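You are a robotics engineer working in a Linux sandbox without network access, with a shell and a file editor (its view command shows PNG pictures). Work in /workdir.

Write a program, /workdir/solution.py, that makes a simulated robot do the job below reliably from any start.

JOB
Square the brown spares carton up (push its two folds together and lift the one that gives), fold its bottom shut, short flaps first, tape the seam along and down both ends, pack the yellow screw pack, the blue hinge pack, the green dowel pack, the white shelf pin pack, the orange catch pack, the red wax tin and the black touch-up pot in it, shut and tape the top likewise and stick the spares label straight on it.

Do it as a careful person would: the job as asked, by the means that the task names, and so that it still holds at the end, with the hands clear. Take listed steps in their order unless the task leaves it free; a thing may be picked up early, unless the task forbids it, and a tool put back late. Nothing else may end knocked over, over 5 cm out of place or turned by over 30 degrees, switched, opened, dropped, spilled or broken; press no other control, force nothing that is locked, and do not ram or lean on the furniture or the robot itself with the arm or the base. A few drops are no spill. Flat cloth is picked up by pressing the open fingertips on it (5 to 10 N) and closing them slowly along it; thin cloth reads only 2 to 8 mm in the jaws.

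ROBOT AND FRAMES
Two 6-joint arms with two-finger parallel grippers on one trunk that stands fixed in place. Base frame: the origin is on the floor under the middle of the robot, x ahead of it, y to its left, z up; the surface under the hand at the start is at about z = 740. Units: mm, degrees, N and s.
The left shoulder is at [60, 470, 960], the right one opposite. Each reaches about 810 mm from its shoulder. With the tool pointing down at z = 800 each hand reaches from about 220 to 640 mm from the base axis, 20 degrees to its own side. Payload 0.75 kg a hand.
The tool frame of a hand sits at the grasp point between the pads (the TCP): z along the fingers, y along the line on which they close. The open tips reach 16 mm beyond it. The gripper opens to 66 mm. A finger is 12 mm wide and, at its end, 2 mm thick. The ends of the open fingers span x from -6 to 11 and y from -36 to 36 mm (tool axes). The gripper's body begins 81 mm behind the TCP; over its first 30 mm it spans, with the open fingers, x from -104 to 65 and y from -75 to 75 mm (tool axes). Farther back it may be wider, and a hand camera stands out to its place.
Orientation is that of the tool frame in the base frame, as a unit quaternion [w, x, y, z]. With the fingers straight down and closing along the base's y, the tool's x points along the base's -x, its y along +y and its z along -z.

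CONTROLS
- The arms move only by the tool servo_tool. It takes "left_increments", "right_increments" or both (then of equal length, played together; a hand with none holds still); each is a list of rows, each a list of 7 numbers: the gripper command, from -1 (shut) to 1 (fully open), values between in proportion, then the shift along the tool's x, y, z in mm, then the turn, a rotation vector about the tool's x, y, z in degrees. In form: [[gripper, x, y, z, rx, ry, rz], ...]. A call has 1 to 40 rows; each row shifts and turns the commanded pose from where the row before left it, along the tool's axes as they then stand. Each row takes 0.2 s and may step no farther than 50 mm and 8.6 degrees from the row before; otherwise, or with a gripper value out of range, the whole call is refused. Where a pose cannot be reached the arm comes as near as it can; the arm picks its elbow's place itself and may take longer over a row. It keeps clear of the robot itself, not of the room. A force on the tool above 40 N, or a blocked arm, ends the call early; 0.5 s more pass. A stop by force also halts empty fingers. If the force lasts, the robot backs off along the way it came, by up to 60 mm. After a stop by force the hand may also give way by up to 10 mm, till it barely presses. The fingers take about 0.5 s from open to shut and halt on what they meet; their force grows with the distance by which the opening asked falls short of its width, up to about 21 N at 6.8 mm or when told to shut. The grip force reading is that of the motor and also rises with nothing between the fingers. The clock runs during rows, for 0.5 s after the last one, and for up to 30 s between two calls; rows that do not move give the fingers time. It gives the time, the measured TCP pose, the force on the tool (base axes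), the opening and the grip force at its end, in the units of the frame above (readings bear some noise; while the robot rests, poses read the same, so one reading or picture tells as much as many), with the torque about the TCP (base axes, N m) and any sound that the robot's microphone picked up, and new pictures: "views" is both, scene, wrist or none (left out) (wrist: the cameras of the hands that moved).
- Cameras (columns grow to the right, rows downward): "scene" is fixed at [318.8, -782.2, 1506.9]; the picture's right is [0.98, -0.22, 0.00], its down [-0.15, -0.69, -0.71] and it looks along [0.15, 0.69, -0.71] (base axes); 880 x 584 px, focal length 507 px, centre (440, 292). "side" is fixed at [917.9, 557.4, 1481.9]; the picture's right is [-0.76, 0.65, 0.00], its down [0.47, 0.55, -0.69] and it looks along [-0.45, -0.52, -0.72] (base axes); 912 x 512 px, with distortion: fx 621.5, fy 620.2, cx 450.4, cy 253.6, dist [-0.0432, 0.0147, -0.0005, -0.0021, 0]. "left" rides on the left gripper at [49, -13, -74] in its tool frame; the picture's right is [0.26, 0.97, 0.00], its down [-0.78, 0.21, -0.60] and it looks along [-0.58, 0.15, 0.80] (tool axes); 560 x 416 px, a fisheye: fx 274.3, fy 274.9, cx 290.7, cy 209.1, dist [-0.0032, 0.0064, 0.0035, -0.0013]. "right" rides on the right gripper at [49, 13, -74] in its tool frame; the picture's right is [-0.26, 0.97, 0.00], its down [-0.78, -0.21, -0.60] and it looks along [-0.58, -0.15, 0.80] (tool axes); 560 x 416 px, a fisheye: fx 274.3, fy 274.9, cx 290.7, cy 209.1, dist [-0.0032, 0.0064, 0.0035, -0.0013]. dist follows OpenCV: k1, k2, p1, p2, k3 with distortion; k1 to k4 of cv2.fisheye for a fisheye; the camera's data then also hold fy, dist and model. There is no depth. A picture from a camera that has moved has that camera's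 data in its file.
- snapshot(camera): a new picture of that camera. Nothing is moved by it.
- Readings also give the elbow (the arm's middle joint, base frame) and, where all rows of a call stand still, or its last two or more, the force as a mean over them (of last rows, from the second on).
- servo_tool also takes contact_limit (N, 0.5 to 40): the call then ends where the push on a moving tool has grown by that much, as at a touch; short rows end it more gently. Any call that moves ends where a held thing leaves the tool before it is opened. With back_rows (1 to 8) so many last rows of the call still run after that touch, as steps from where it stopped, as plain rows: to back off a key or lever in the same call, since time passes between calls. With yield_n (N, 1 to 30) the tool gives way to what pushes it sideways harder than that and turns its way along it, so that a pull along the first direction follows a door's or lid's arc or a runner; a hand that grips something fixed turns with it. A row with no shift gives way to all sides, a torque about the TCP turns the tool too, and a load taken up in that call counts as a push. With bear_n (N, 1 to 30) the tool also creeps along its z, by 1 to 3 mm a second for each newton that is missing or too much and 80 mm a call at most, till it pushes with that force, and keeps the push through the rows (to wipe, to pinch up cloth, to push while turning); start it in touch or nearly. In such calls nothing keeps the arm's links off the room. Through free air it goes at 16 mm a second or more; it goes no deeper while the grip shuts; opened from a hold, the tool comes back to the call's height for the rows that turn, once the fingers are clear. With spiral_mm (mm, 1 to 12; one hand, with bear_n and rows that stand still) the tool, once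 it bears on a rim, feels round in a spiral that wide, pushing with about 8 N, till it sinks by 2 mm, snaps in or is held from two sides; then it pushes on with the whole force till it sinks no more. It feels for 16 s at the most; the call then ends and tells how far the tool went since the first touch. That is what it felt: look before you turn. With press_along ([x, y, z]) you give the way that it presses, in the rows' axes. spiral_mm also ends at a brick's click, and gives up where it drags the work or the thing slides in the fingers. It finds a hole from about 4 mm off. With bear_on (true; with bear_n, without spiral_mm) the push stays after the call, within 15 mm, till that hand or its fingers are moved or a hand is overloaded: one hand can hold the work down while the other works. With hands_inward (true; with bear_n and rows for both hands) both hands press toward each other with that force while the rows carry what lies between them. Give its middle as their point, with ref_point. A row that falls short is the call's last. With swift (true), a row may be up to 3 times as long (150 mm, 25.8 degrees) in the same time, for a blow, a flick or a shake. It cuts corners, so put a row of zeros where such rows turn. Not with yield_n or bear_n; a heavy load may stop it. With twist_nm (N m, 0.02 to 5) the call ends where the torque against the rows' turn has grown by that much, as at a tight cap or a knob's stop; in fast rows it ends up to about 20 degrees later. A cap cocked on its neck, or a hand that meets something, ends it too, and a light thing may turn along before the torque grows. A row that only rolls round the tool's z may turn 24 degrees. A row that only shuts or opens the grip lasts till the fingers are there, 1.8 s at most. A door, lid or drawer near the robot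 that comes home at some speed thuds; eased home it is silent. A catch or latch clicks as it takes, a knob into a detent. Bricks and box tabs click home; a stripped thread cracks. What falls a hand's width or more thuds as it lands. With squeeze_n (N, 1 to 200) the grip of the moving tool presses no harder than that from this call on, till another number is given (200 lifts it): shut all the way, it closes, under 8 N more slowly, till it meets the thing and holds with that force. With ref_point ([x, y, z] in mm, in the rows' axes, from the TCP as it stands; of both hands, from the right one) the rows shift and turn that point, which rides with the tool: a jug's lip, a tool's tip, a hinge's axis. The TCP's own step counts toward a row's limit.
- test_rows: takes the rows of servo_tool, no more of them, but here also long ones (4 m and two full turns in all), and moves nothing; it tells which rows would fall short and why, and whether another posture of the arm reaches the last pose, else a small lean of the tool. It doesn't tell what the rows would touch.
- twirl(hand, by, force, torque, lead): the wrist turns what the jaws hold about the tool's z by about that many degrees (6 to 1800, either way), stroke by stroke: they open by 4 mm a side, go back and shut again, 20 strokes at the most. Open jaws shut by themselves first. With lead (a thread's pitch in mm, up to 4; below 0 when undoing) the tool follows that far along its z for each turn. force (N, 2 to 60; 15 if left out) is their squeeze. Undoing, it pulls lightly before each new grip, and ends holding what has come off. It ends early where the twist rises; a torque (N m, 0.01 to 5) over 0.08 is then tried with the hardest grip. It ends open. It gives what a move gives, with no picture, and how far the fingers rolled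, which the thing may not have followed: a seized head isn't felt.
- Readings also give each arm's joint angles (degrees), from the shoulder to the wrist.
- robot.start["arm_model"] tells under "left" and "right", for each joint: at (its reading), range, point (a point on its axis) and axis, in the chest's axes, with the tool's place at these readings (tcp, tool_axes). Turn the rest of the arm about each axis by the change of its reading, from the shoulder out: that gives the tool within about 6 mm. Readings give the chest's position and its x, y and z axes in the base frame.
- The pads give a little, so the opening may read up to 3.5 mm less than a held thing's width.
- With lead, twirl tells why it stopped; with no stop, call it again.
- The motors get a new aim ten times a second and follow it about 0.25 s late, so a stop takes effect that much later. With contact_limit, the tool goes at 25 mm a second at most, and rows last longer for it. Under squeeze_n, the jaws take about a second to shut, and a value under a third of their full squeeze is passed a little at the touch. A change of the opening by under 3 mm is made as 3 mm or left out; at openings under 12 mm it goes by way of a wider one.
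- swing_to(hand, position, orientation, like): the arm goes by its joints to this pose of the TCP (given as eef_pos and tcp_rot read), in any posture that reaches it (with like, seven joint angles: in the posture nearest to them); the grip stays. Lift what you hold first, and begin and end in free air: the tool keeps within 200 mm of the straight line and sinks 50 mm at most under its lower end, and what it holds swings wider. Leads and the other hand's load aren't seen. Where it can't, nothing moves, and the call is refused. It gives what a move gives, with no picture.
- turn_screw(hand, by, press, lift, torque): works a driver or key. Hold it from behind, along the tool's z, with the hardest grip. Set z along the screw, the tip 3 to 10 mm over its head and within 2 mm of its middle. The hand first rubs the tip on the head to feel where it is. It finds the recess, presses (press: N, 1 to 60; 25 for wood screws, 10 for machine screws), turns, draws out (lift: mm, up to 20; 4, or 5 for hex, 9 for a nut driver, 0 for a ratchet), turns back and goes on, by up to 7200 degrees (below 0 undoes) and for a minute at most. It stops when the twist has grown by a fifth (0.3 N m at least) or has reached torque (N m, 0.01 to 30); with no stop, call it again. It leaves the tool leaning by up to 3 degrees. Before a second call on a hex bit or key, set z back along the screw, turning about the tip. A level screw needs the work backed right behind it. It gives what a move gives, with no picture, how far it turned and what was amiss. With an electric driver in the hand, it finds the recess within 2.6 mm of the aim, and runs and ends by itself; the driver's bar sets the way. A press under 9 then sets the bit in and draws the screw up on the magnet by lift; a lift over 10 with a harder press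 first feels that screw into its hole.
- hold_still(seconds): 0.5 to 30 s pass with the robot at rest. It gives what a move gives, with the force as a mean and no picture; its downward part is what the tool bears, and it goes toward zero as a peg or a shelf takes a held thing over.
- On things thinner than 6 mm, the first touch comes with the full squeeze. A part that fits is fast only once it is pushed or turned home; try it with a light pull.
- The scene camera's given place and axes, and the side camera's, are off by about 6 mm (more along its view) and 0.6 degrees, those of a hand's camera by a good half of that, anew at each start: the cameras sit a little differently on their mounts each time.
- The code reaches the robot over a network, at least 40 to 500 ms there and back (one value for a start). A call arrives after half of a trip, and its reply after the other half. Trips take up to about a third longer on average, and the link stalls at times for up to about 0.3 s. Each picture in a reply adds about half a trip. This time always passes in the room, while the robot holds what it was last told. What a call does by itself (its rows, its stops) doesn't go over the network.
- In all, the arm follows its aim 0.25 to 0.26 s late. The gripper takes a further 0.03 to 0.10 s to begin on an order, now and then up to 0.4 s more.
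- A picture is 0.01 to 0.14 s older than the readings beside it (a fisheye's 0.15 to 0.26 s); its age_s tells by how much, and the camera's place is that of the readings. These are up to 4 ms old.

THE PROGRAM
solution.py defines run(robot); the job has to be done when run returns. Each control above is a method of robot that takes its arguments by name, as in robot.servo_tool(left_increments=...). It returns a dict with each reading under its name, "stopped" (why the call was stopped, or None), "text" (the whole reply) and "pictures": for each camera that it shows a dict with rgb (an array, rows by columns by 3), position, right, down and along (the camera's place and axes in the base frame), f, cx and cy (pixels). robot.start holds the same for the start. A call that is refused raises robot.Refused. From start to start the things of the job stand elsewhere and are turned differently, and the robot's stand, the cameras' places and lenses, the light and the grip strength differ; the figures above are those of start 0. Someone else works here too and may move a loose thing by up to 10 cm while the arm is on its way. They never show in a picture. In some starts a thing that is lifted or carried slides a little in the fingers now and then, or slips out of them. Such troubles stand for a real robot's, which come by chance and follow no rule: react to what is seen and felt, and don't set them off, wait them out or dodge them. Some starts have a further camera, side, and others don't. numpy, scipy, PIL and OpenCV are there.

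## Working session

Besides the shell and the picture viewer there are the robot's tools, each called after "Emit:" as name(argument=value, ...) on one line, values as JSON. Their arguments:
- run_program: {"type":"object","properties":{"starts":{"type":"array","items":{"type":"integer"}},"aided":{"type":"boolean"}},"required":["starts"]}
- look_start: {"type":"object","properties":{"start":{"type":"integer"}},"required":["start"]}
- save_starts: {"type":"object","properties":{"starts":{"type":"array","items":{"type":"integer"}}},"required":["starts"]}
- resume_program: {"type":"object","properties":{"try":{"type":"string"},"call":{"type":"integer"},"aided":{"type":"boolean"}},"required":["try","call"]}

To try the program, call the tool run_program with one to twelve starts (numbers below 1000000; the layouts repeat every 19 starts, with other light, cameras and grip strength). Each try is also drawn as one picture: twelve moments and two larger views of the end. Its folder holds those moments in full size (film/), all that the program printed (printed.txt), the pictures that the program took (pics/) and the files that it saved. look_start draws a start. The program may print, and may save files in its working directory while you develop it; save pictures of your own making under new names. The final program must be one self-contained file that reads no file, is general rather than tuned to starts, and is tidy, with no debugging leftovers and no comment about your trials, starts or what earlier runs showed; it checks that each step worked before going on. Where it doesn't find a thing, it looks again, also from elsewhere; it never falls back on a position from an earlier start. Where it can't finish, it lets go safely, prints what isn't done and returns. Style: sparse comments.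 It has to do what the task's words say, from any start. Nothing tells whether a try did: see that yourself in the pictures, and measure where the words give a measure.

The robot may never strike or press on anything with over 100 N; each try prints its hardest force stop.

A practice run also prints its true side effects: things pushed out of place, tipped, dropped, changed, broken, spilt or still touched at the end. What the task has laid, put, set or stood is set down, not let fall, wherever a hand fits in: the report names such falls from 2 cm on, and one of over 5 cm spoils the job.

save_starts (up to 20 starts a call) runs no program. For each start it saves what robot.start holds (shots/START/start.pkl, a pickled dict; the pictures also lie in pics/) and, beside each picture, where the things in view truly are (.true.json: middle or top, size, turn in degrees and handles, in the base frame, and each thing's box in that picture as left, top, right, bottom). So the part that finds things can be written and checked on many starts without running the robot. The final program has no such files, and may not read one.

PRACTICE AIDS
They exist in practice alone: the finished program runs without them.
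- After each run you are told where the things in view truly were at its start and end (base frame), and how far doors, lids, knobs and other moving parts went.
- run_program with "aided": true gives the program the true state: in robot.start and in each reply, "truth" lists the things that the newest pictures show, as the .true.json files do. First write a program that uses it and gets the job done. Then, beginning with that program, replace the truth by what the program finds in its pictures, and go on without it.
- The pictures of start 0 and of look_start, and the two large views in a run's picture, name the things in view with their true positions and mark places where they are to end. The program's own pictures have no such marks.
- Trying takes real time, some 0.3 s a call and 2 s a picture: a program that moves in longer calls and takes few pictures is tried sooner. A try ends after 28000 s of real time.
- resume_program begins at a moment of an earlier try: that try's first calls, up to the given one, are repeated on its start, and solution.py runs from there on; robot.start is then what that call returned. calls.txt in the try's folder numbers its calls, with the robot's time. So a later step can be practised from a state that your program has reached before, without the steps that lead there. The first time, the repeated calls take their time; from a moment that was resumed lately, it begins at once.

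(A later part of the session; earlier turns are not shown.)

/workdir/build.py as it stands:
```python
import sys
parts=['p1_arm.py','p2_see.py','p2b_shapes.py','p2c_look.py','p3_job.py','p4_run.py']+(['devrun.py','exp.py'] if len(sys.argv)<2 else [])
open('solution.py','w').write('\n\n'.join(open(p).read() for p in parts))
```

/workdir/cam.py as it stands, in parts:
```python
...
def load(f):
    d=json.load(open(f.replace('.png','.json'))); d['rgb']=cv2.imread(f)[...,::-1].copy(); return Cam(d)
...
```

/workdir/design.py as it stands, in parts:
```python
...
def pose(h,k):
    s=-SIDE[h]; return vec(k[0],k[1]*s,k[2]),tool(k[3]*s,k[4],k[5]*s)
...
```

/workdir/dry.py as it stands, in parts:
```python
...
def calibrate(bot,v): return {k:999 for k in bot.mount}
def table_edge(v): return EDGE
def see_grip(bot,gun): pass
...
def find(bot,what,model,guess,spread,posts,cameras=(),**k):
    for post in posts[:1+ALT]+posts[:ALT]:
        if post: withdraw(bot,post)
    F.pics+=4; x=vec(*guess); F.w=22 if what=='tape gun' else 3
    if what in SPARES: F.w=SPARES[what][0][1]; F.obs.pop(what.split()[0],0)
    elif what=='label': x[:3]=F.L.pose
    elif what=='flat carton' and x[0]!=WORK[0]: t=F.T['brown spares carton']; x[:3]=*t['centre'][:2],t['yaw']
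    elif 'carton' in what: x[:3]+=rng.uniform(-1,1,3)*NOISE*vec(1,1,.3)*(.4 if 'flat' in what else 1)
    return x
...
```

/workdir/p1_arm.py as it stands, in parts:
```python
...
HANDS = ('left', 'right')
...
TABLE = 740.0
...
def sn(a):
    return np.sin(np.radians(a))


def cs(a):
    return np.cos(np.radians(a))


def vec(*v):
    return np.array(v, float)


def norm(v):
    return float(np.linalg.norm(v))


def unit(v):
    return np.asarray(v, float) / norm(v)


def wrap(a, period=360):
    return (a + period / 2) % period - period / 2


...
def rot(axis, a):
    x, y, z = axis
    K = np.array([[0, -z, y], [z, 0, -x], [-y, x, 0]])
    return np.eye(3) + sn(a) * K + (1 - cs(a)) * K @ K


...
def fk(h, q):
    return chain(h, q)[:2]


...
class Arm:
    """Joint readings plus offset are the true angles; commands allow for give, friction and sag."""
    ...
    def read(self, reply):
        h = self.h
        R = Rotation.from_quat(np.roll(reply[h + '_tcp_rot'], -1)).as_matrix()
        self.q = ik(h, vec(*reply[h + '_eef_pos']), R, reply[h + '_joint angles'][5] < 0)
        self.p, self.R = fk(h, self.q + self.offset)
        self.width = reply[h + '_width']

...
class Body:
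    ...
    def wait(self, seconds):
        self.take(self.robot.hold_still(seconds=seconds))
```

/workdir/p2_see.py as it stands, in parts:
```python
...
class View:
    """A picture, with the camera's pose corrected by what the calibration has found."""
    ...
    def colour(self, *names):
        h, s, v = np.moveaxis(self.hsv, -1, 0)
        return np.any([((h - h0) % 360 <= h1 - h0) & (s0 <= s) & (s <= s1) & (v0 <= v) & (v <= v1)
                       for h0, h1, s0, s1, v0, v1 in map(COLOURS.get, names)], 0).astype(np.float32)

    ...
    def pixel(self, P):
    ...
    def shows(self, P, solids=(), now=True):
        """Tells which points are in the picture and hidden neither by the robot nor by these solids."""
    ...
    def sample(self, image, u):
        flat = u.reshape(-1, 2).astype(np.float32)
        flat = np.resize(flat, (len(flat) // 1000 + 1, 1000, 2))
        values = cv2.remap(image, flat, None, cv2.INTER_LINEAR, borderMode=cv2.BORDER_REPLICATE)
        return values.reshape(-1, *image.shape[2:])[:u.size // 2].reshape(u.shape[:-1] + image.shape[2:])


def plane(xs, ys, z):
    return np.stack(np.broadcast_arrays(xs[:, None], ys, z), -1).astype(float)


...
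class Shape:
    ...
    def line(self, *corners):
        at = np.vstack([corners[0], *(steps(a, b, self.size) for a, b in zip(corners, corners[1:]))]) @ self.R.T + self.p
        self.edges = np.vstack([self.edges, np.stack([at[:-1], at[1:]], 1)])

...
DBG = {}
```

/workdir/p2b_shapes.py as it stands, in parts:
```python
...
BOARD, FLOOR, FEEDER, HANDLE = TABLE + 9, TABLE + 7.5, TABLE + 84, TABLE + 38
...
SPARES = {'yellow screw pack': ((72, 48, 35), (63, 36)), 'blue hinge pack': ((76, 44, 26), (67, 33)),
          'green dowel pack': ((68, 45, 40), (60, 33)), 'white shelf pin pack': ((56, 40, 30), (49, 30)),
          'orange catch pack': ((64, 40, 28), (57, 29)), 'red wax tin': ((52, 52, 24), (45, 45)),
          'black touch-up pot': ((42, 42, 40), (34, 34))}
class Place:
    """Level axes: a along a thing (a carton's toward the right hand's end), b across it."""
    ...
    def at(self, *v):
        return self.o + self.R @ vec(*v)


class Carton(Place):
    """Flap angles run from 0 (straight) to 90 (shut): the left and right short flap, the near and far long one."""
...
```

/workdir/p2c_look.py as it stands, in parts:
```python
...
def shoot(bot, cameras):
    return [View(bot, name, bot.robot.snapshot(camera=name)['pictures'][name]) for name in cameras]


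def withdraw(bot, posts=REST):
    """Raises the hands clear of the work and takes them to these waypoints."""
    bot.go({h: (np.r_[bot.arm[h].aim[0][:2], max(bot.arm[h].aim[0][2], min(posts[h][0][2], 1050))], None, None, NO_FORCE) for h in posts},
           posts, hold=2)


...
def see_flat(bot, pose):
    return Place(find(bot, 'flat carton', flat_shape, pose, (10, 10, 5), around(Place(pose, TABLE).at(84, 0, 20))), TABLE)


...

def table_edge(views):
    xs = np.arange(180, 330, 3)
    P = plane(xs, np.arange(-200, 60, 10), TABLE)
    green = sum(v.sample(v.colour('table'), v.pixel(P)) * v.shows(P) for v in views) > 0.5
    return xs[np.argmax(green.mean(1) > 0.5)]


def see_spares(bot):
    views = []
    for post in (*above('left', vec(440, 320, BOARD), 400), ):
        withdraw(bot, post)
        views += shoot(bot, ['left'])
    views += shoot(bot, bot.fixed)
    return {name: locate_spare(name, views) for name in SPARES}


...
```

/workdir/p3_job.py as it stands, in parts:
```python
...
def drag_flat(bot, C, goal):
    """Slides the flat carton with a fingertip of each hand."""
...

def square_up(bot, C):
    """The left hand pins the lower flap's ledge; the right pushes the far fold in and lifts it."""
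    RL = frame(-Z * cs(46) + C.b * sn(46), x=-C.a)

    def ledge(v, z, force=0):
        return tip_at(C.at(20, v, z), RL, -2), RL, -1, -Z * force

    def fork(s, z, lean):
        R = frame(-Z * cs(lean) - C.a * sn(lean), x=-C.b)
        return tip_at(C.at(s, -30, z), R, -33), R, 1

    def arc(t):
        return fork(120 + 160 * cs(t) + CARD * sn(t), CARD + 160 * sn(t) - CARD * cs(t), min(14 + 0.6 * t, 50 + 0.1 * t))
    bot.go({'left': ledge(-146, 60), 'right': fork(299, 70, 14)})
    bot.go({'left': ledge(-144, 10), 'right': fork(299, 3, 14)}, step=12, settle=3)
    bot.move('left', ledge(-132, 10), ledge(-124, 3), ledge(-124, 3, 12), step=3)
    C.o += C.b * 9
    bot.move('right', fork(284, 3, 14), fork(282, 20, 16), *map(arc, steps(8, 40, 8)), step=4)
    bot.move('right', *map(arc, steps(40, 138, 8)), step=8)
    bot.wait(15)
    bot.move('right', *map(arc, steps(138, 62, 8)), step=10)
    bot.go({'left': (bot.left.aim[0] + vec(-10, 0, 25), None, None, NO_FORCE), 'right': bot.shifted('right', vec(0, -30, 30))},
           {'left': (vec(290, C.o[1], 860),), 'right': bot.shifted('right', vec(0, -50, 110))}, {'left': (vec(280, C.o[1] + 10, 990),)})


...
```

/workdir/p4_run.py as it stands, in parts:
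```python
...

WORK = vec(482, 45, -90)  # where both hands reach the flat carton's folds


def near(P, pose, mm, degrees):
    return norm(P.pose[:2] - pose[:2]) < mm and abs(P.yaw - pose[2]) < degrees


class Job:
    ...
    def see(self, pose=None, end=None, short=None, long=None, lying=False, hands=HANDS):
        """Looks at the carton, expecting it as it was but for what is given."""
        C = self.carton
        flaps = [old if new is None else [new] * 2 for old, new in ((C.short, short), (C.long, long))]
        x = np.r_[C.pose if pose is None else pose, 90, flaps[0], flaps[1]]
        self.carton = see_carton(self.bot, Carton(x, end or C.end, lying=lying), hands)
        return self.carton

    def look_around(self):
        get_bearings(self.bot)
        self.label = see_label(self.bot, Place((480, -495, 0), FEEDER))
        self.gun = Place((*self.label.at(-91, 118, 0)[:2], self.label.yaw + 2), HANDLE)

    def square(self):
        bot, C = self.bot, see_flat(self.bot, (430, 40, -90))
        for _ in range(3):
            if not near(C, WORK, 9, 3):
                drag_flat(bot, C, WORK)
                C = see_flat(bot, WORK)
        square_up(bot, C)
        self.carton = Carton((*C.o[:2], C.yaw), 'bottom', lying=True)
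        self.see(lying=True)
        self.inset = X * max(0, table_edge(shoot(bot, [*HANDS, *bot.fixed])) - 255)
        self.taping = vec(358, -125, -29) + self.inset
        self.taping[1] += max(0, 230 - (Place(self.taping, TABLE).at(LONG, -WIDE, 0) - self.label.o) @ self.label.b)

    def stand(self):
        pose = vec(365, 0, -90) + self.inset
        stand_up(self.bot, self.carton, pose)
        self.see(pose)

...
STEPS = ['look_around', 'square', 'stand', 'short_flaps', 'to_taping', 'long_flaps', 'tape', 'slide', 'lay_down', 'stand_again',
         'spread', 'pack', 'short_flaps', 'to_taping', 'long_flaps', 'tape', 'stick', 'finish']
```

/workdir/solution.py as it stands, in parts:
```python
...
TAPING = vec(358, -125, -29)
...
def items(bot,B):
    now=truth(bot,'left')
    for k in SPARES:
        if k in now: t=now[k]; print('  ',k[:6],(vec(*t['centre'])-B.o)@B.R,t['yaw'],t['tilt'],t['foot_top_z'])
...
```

View /workdir/v/a.png

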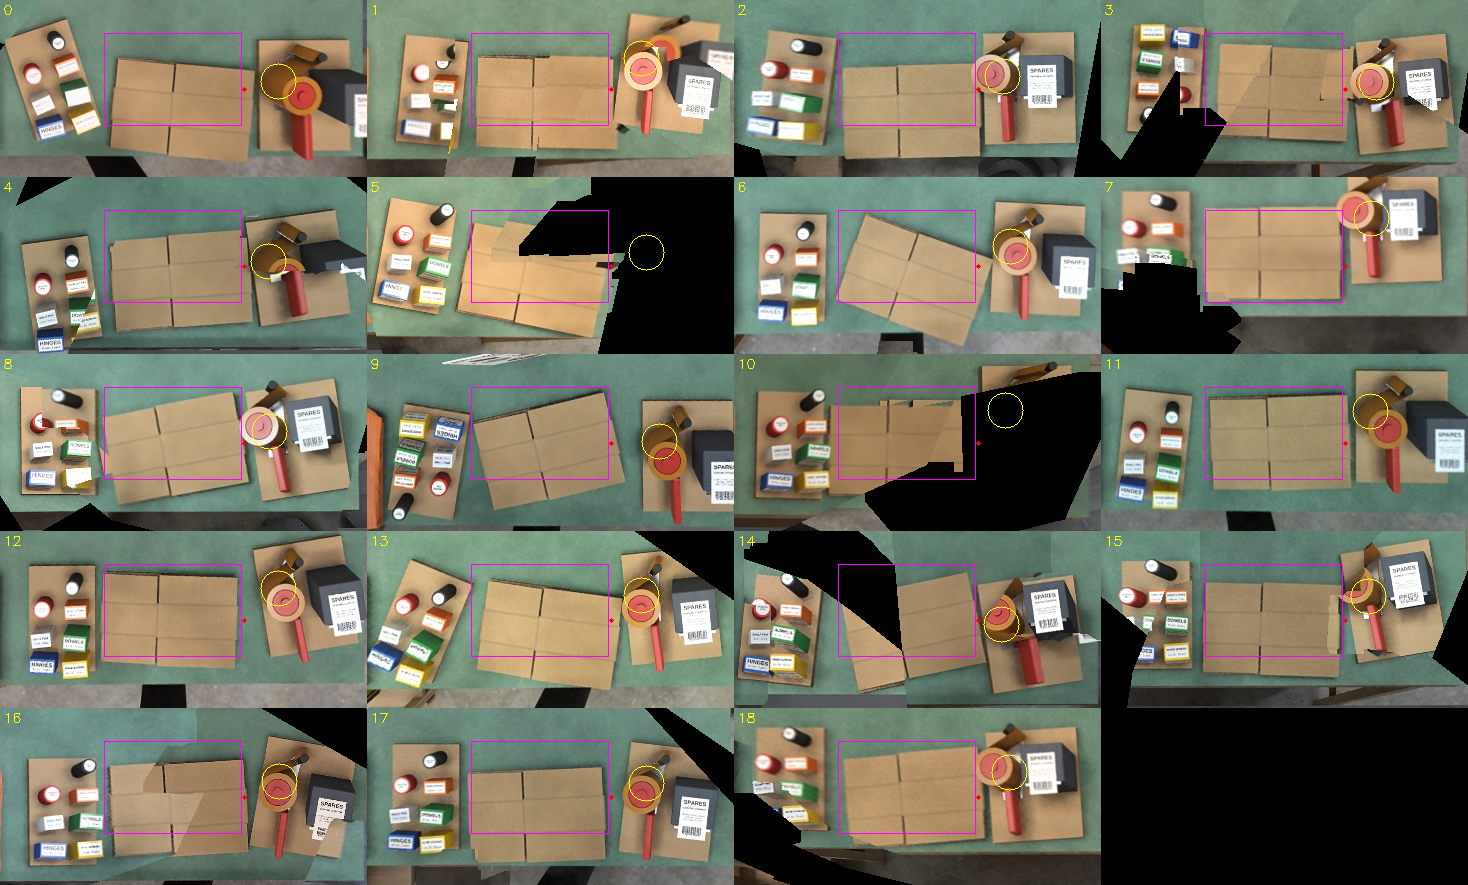

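```bash
cd /workdir; python - <<'EOF'
s=open('p2c_look.py').read()
a,b=s.index('def table_edge'),s.index('def see_spares')
s=s[:a]+'''class Room:
    """How far each spot of the table lies from the things on it, the flat carton aside."""

    def __init__(self, views, C):
        P = plane(np.arange(170, 700, 3), np.arange(-400, 320, 3), TABLE)
        free = sum(v.sample(v.colour('table'), v.pixel(P)) * v.shows(P) for v in views) > 0.9
        ends = [np.argmax(column) for column in free.T]
        self.edge = 170 + 3 * np.percentile(ends, 25)
        free |= (np.abs((P - C.at(84, 0, 0)) @ C.R) < (211, 144, 1)).all(-1) | (P[..., 0] < self.edge + 15)
        self.gap = 3 * cv2.distanceTransform(cv2.medianBlur(free.astype(np.uint8), 5), cv2.DIST_L2, 5)

    def about(self, pose, a, b):
        """The least gap round a rectangle."""
        P = plane(np.linspace(*a, 30), np.linspace(*b, 30), 0) @ rot(Z, pose[2]).T + pose
        return self.gap[((P[..., 0] - 168.5) // 3).astype(int).clip(0), ((P[..., 1] + 401.5) // 3).astype(int)].min()


'''+s[b:]
s=s.replace('''> 300:
            return
''','''> 300:
            return views
''')
open('p2c_look.py','w').write(s)
s=open('p4_run.py').read()
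s=s.replace('''WORK = vec(482, 45, -90)  # where both hands reach the flat carton's folds
''','''WORK, TAPING = vec(482, 45, -90), vec(358, -125, -29)  # about where the hands reach best for these steps
''')
s=s.replace('''        get_bearings(self.bot)
''','''        views = get_bearings(self.bot)
''')
s=s.replace('''self.label.yaw + 2), HANDLE)
''','''self.label.yaw + 2), HANDLE)
        self.carton = see_flat(self.bot, (430, 40, -90))
        room = Room(views, self.carton)

        def elbow_room(pose):
            finger = min(norm((Place(pose, HANDLE).at(338, b, 0) - self.gun.at(131, 29, 0))) for b in range(-72, 0, 12)) - 55
            return min(room.about(pose, (-121, 305), (-138, 146)), finger, 14) - 0.08 * norm((pose - WORK) * (2, 1, 6))
        self.work = max((WORK + (x, y, yaw) for x in (0, -6) for y in range(-20, 45, 4) for yaw in (0, -2, -4)), key=elbow_room)
        self.inset = X * max(0, room.edge - 255)
        self.taping = max((TAPING + self.inset + Y * y for y in range(0, 40, 4)), key=lambda pose: min(room.about(pose, (0, 124), (-89, 0)), 24))
''')
a,b=s.index('    def square'),s.index('    def stand(')
s=s[:a]+'''    def square(self):
        bot, C = self.bot, self.carton
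        for _ in range(3):
            if not near(C, self.work, 8, 2.5):
                drag_flat(bot, C, self.work)
                C = see_flat(bot, self.work)
        square_up(bot, C)
        self.carton = Carton((*C.o[:2], C.yaw), 'bottom', lying=True)
        self.see(lying=True)

'''+s[b:]
open('p4_run.py','w').write(s)
s=open('p3_job.py').read()
s=s.replace('C.at(s, -30, z), R, -33)','C.at(s, -40, z), R, -33)').replace('fork(299, 70, 14)','fork(296, 75, 14)').replace('fork(299, 3, 14)','fork(297, 3, 14)')
open('p3_job.py','w').write(s)
s=open('dry.py').read()
s=s.replace('def table_edge(v): return EDGE','''class Room:
    def __init__(s,*a): s.edge=EDGE
    def about(s,pose,a,b): P=Place(pose,0); return min((P.at(u,v,0)-F.L.o)@F.L.b-205 for u in a for v in b)''').replace("x[0]!=WORK[0]","x[0]==430")
open('dry.py','w').write(s)
EOF
cat > devrun.py <<'EOF'
"dev only: truth, logs of views, state log for resume"
import pickle,glob,copy,os,time,traceback
np.set_printoptions(precision=1,suppress=True,linewidth=200)
LOG=[]; T={}; NOW={}; MODE={'eyes':'truth'}; COUNT=[0]
def _shoot(bot,cameras):
    out=[]; NOW.clear()
    for name in cameras:
        r=bot.robot.snapshot(camera=name); NOW.update({t['name'].replace('brown spares carton ','').replace('brown spares ',''):t for t in r.get('truth',[])})
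        out.append(View(bot,name,r['pictures'][name])); out[-1].raw=r['pictures'][name]
    T.update(NOW); LAST[:]=out; return out
LAST=[]; shoot=_shoot
def keep(bot,what,views,**k):
    COUNT[0]+=1; os.makedirs('looks',exist_ok=True)
    raw=[(v.name,{**v.raw,'rgb':cv2.imencode('.png',v.rgb)[1]},v.arms) for v in views]
    pickle.dump(dict(what=what,views=raw,offset={h:a.offset for h,a in bot.arm.items()},mount=bot.mount,gain=bot.gain,truth=dict(NOW),t=bot.reply['t'],step=MODE.get('step'),hand=(bot.right.p,bot.right.R),**k),open('looks/%03d.pkl'%COUNT[0],'wb'))
def true_carton(end,lying,guess):
    c=lambda k:vec(*T[k]['centre']); K=NOW; yaw=T['carton']['yaw']; x=vec(*guess)
    x[2]=yaw=guess[2]+wrap(yaw-guess[2],180); R=rot(Z,yaw); sh=T['right wall']['now'] if 'right wall' in T else 90
    if lying: mid=c('carton')+R[:,0]*87*cs(sh); x[3]=sh
    else:
        s=1 if end=='bottom' else -1; mid=c('carton')+s*87*(R[:,1]*sn(sh)+R[:,0]*cs(sh)); x[3]=sh
    x[:2]=mid[:2]
    for k,t in T.items():
        if k.endswith(end+' flap'):
            v=(vec(*t['pivot'])-mid)@R; i=int(v[0]>0) if k[0] in 'lr' else 2+int(v[2]>87 if lying and end=='bottom' else v[2]>-87 if lying else v[1]>0); x[4+i]=t['now']
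    return x
def true_x(what,guess):
    if what=='flat carton': t=T['carton']; return vec(*t['centre'][:2],t['yaw'])
    if what=='carton': return true_carton(*MODE['carton'],guess)
    if what=='label': t=T['spares label']; return vec(*t['centre'][:2],t['yaw']+90,FEEDER)
    if what=='tape gun': t=T['red carton tape gun']; return vec(*t['handles'][0][:2],t['yaw'])
    t=T[what]; return vec(*t['centre'][:2],guess[2]+wrap(t['yaw']-guess[2],180)*('pack' in what),t['foot_top_z'][0])
_find,_see_carton,_see_grip,_locate,_bearings=find,see_carton,see_grip,locate_spare,get_bearings
def find(bot,what,model,guess,spread,posts,cameras=(),**k):
    if MODE['eyes']=='truth':
        withdraw(bot,posts[0]); shoot(bot,[*{*posts[0],*cameras},*bot.fixed]); x=tr=true_x(what,guess); say(what,'true',tr,'-guess',(tr-guess)[:3])
    else:
        try: x=_find(bot,what,model,guess,spread,posts,cameras,**k)
        except Stuck: keep(bot,what,LAST,guess=guess,carton=MODE.get('carton'),true=None); raise
        tr=true_x(what,guess) if T else None; say(what,x,'err',None if tr is None else x-tr)
    keep(bot,what,LAST,guess=guess,carton=MODE.get('carton'),true=tr); return x
def see_carton(bot,C,*a,**k): MODE['carton']=(C.end,C.lying); return _see_carton(bot,C,*a,**k)
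def gun_in_hand(bot):
    t=T['red carton tape gun']; H=np.array(t['handles'][0]); d=np.array(t['centre'])-H
    y=-bot.right.R[:,1]; e=d-y*(d@y); ang=np.degrees(np.arctan2(d@y,norm(e)))-10.7
    x=unit(e)*cs(ang)+y*sn(ang); y=unit(y-x*(x@y)); G=np.c_[x,y,np.cross(x,y)]
    return H,G,ang,np.degrees(np.arctan2(-bot.right.R[:,2]@G[:,2],bot.right.R[:,2]@unit(e))),(bot.right.p-H)@G
def see_grip(bot,gun):
    guess=(gun.grip[0],gun.grip[2],gun.splay,0)
    if MODE['eyes']=='truth': shoot(bot,['right',*bot.fixed])
    else: _see_grip(bot,gun)
    tr=None
    if T:
        H,G,tw,phi,grip=gun_in_hand(bot); tr=vec(grip[0],grip[2],phi,tw)
        if MODE['eyes']=='truth': gun.splay,gun.grip=phi,grip*vec(1,0,1)
    say('grip',gun.grip,round(gun.splay,1),'true',tr,'w',bot.right.width); keep(bot,'grip',LAST,guess=guess,true=tr)
def locate_spare(name,views):
    if name==next(iter(SPARES)): keep(JOB.bot,'spares',views)
    return Place(true_x(name,(0,0,-90)),BOARD) if MODE['eyes']=='truth' else _locate(name,views)
def get_bearings(bot):
    t=time.process_time(); views=_bearings(bot); keep(bot,'tour',views); say('cal',bot.left.offset,bot.right.offset,bot.fixed,np.bincount(DBG['source']).tolist(),'cpu %.0f'%(time.process_time()-t)); return views
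def say(*a):
    b=JOB.bot; h=[k for k in b.heard if k]; print('%4.0f'%b.reply['t'],*a,*([h] if h and h!=MODE.get('heard') else [])); MODE['heard']=h
def mark(name):
    bot=JOB.bot; st={k:v for k,v in vars(JOB).items() if k!='bot'}; bs={k:v for k,v in vars(bot).items() if k not in('robot','reply','arm','left','right','views')}
    pk=lambda v:('@',type(v).__name__,{k:pk(w) for k,w in vars(v).items()}) if isinstance(v,(Place,Gun)) else {k:pk(w) for k,w in v.items()} if isinstance(v,dict) else copy.deepcopy(v)
    LOG.append((bot.reply['t'],name,{h:copy.deepcopy(vars(a)) for h,a in bot.arm.items()},dict(T),pk(st),pk(bs))); pickle.dump(LOG,open('log.pkl','wb')); print('MARK',name,'t=%.0f'%bot.reply['t'])
def begin(robot,runs=None):
    "resumes at the mark of these earlier runs whose time and pose match robot.start"
    global JOB
    if robot.start['t']<1: JOB=Job(robot); return 0
    def un(v):
        if isinstance(v,tuple) and v and isinstance(v[0],str) and v[0]=='@': o=object.__new__(globals()[v[1]]); vars(o).update(un(v[2])); return o
        return {k:un(w) for k,w in v.items()} if isinstance(v,dict) else v
    best=(9,)
    for f in sorted(glob.glob('/workdir/runs/*/log.pkl'))[::-1]:
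        if int(f.split('/')[-2][:3])<62: continue
        L=pickle.load(open(f,'rb'))
        for i,l in enumerate(L):
            d=abs(l[0]-robot.start['t'])+sum(norm(fk(h,l[2][h]['q'])[0]-robot.start[h+'_eef_pos']) for h in HANDS)
            if d<best[0]-0.01: best=(d,L[:i+1],f)
    LOG.extend(best[1]); _,name,arms,tr,st,bs=LOG[-1]; print('resumed',name,best[2],best[0])
    JOB=object.__new__(Job); JOB.bot=bot=object.__new__(Body); vars(bot).update(un(bs)); bot.robot=robot; bot.arm={h:Arm(h) for h in HANDS}; bot.left,bot.right=bot.arm['left'],bot.arm['right']
    for h,a in bot.arm.items(): vars(a).update(arms[h])
    vars(JOB).update(un(st)); T.update(tr); bot.wait(0.5); return int(name.split()[0])+1
def play(robot,eyes='truth',last=99):
    MODE['eyes']=eyes
    for i in range(begin(robot),min(last+1,len(STEPS))):
        MODE['step']=(i,STEPS[i])
        try: getattr(JOB,STEPS[i])()
        except Exception as e:
            print('FAILED',i,STEPS[i],repr(e),[(f.name,f.line[:70]) for f in traceback.extract_tb(e.__traceback__)][2:4],'miss',JOB.bot.left.miss,JOB.bot.right.miss); keep(JOB.bot,'failed',shoot(JOB.bot,list(JOB.bot.mount))); return
        if i==0: say('work',JOB.work,'inset',JOB.inset[0],'taping',JOB.taping)
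        JOB.bot.heard=[]; JOB.bot.wait(0.5); mark('%d %s'%(i,STEPS[i]))
EOF
cat > exp.py <<'EOF'
def run(robot): play(robot,'truth')
EOF
python build.py; export OMP_NUM_THREADS=1; python dry.py "[2,4,14]" 8
```

```text
2 t1190 calls384 pics149; 4 t1193 calls381 pics149; 14 t1192 calls381 pics149; 
0 look_around
1 square l:plat=15@2 l:table=-7@2 r:roll=9@4
2 stand
3 short_flaps
4 to_taping rq5=11@2
5 long_flaps rq5=11@2
6 tape rq5=10@14 r:handle=-12@2 rq6=9@4
7 slide
8 lay_down r:roll=8@2
9 stand_again
10 spread
11 pack l:plat=7@4 l:green=14@14 l:white=13@2 l:black=15@2 lq2=6@2
12 short_flaps
13 to_taping
14 long_flaps
15 tape r:handle=-12@2 rq6=9@4
16 stick r:feeder=12@2 hands=7@2 rq3=15@14
17 finish
```

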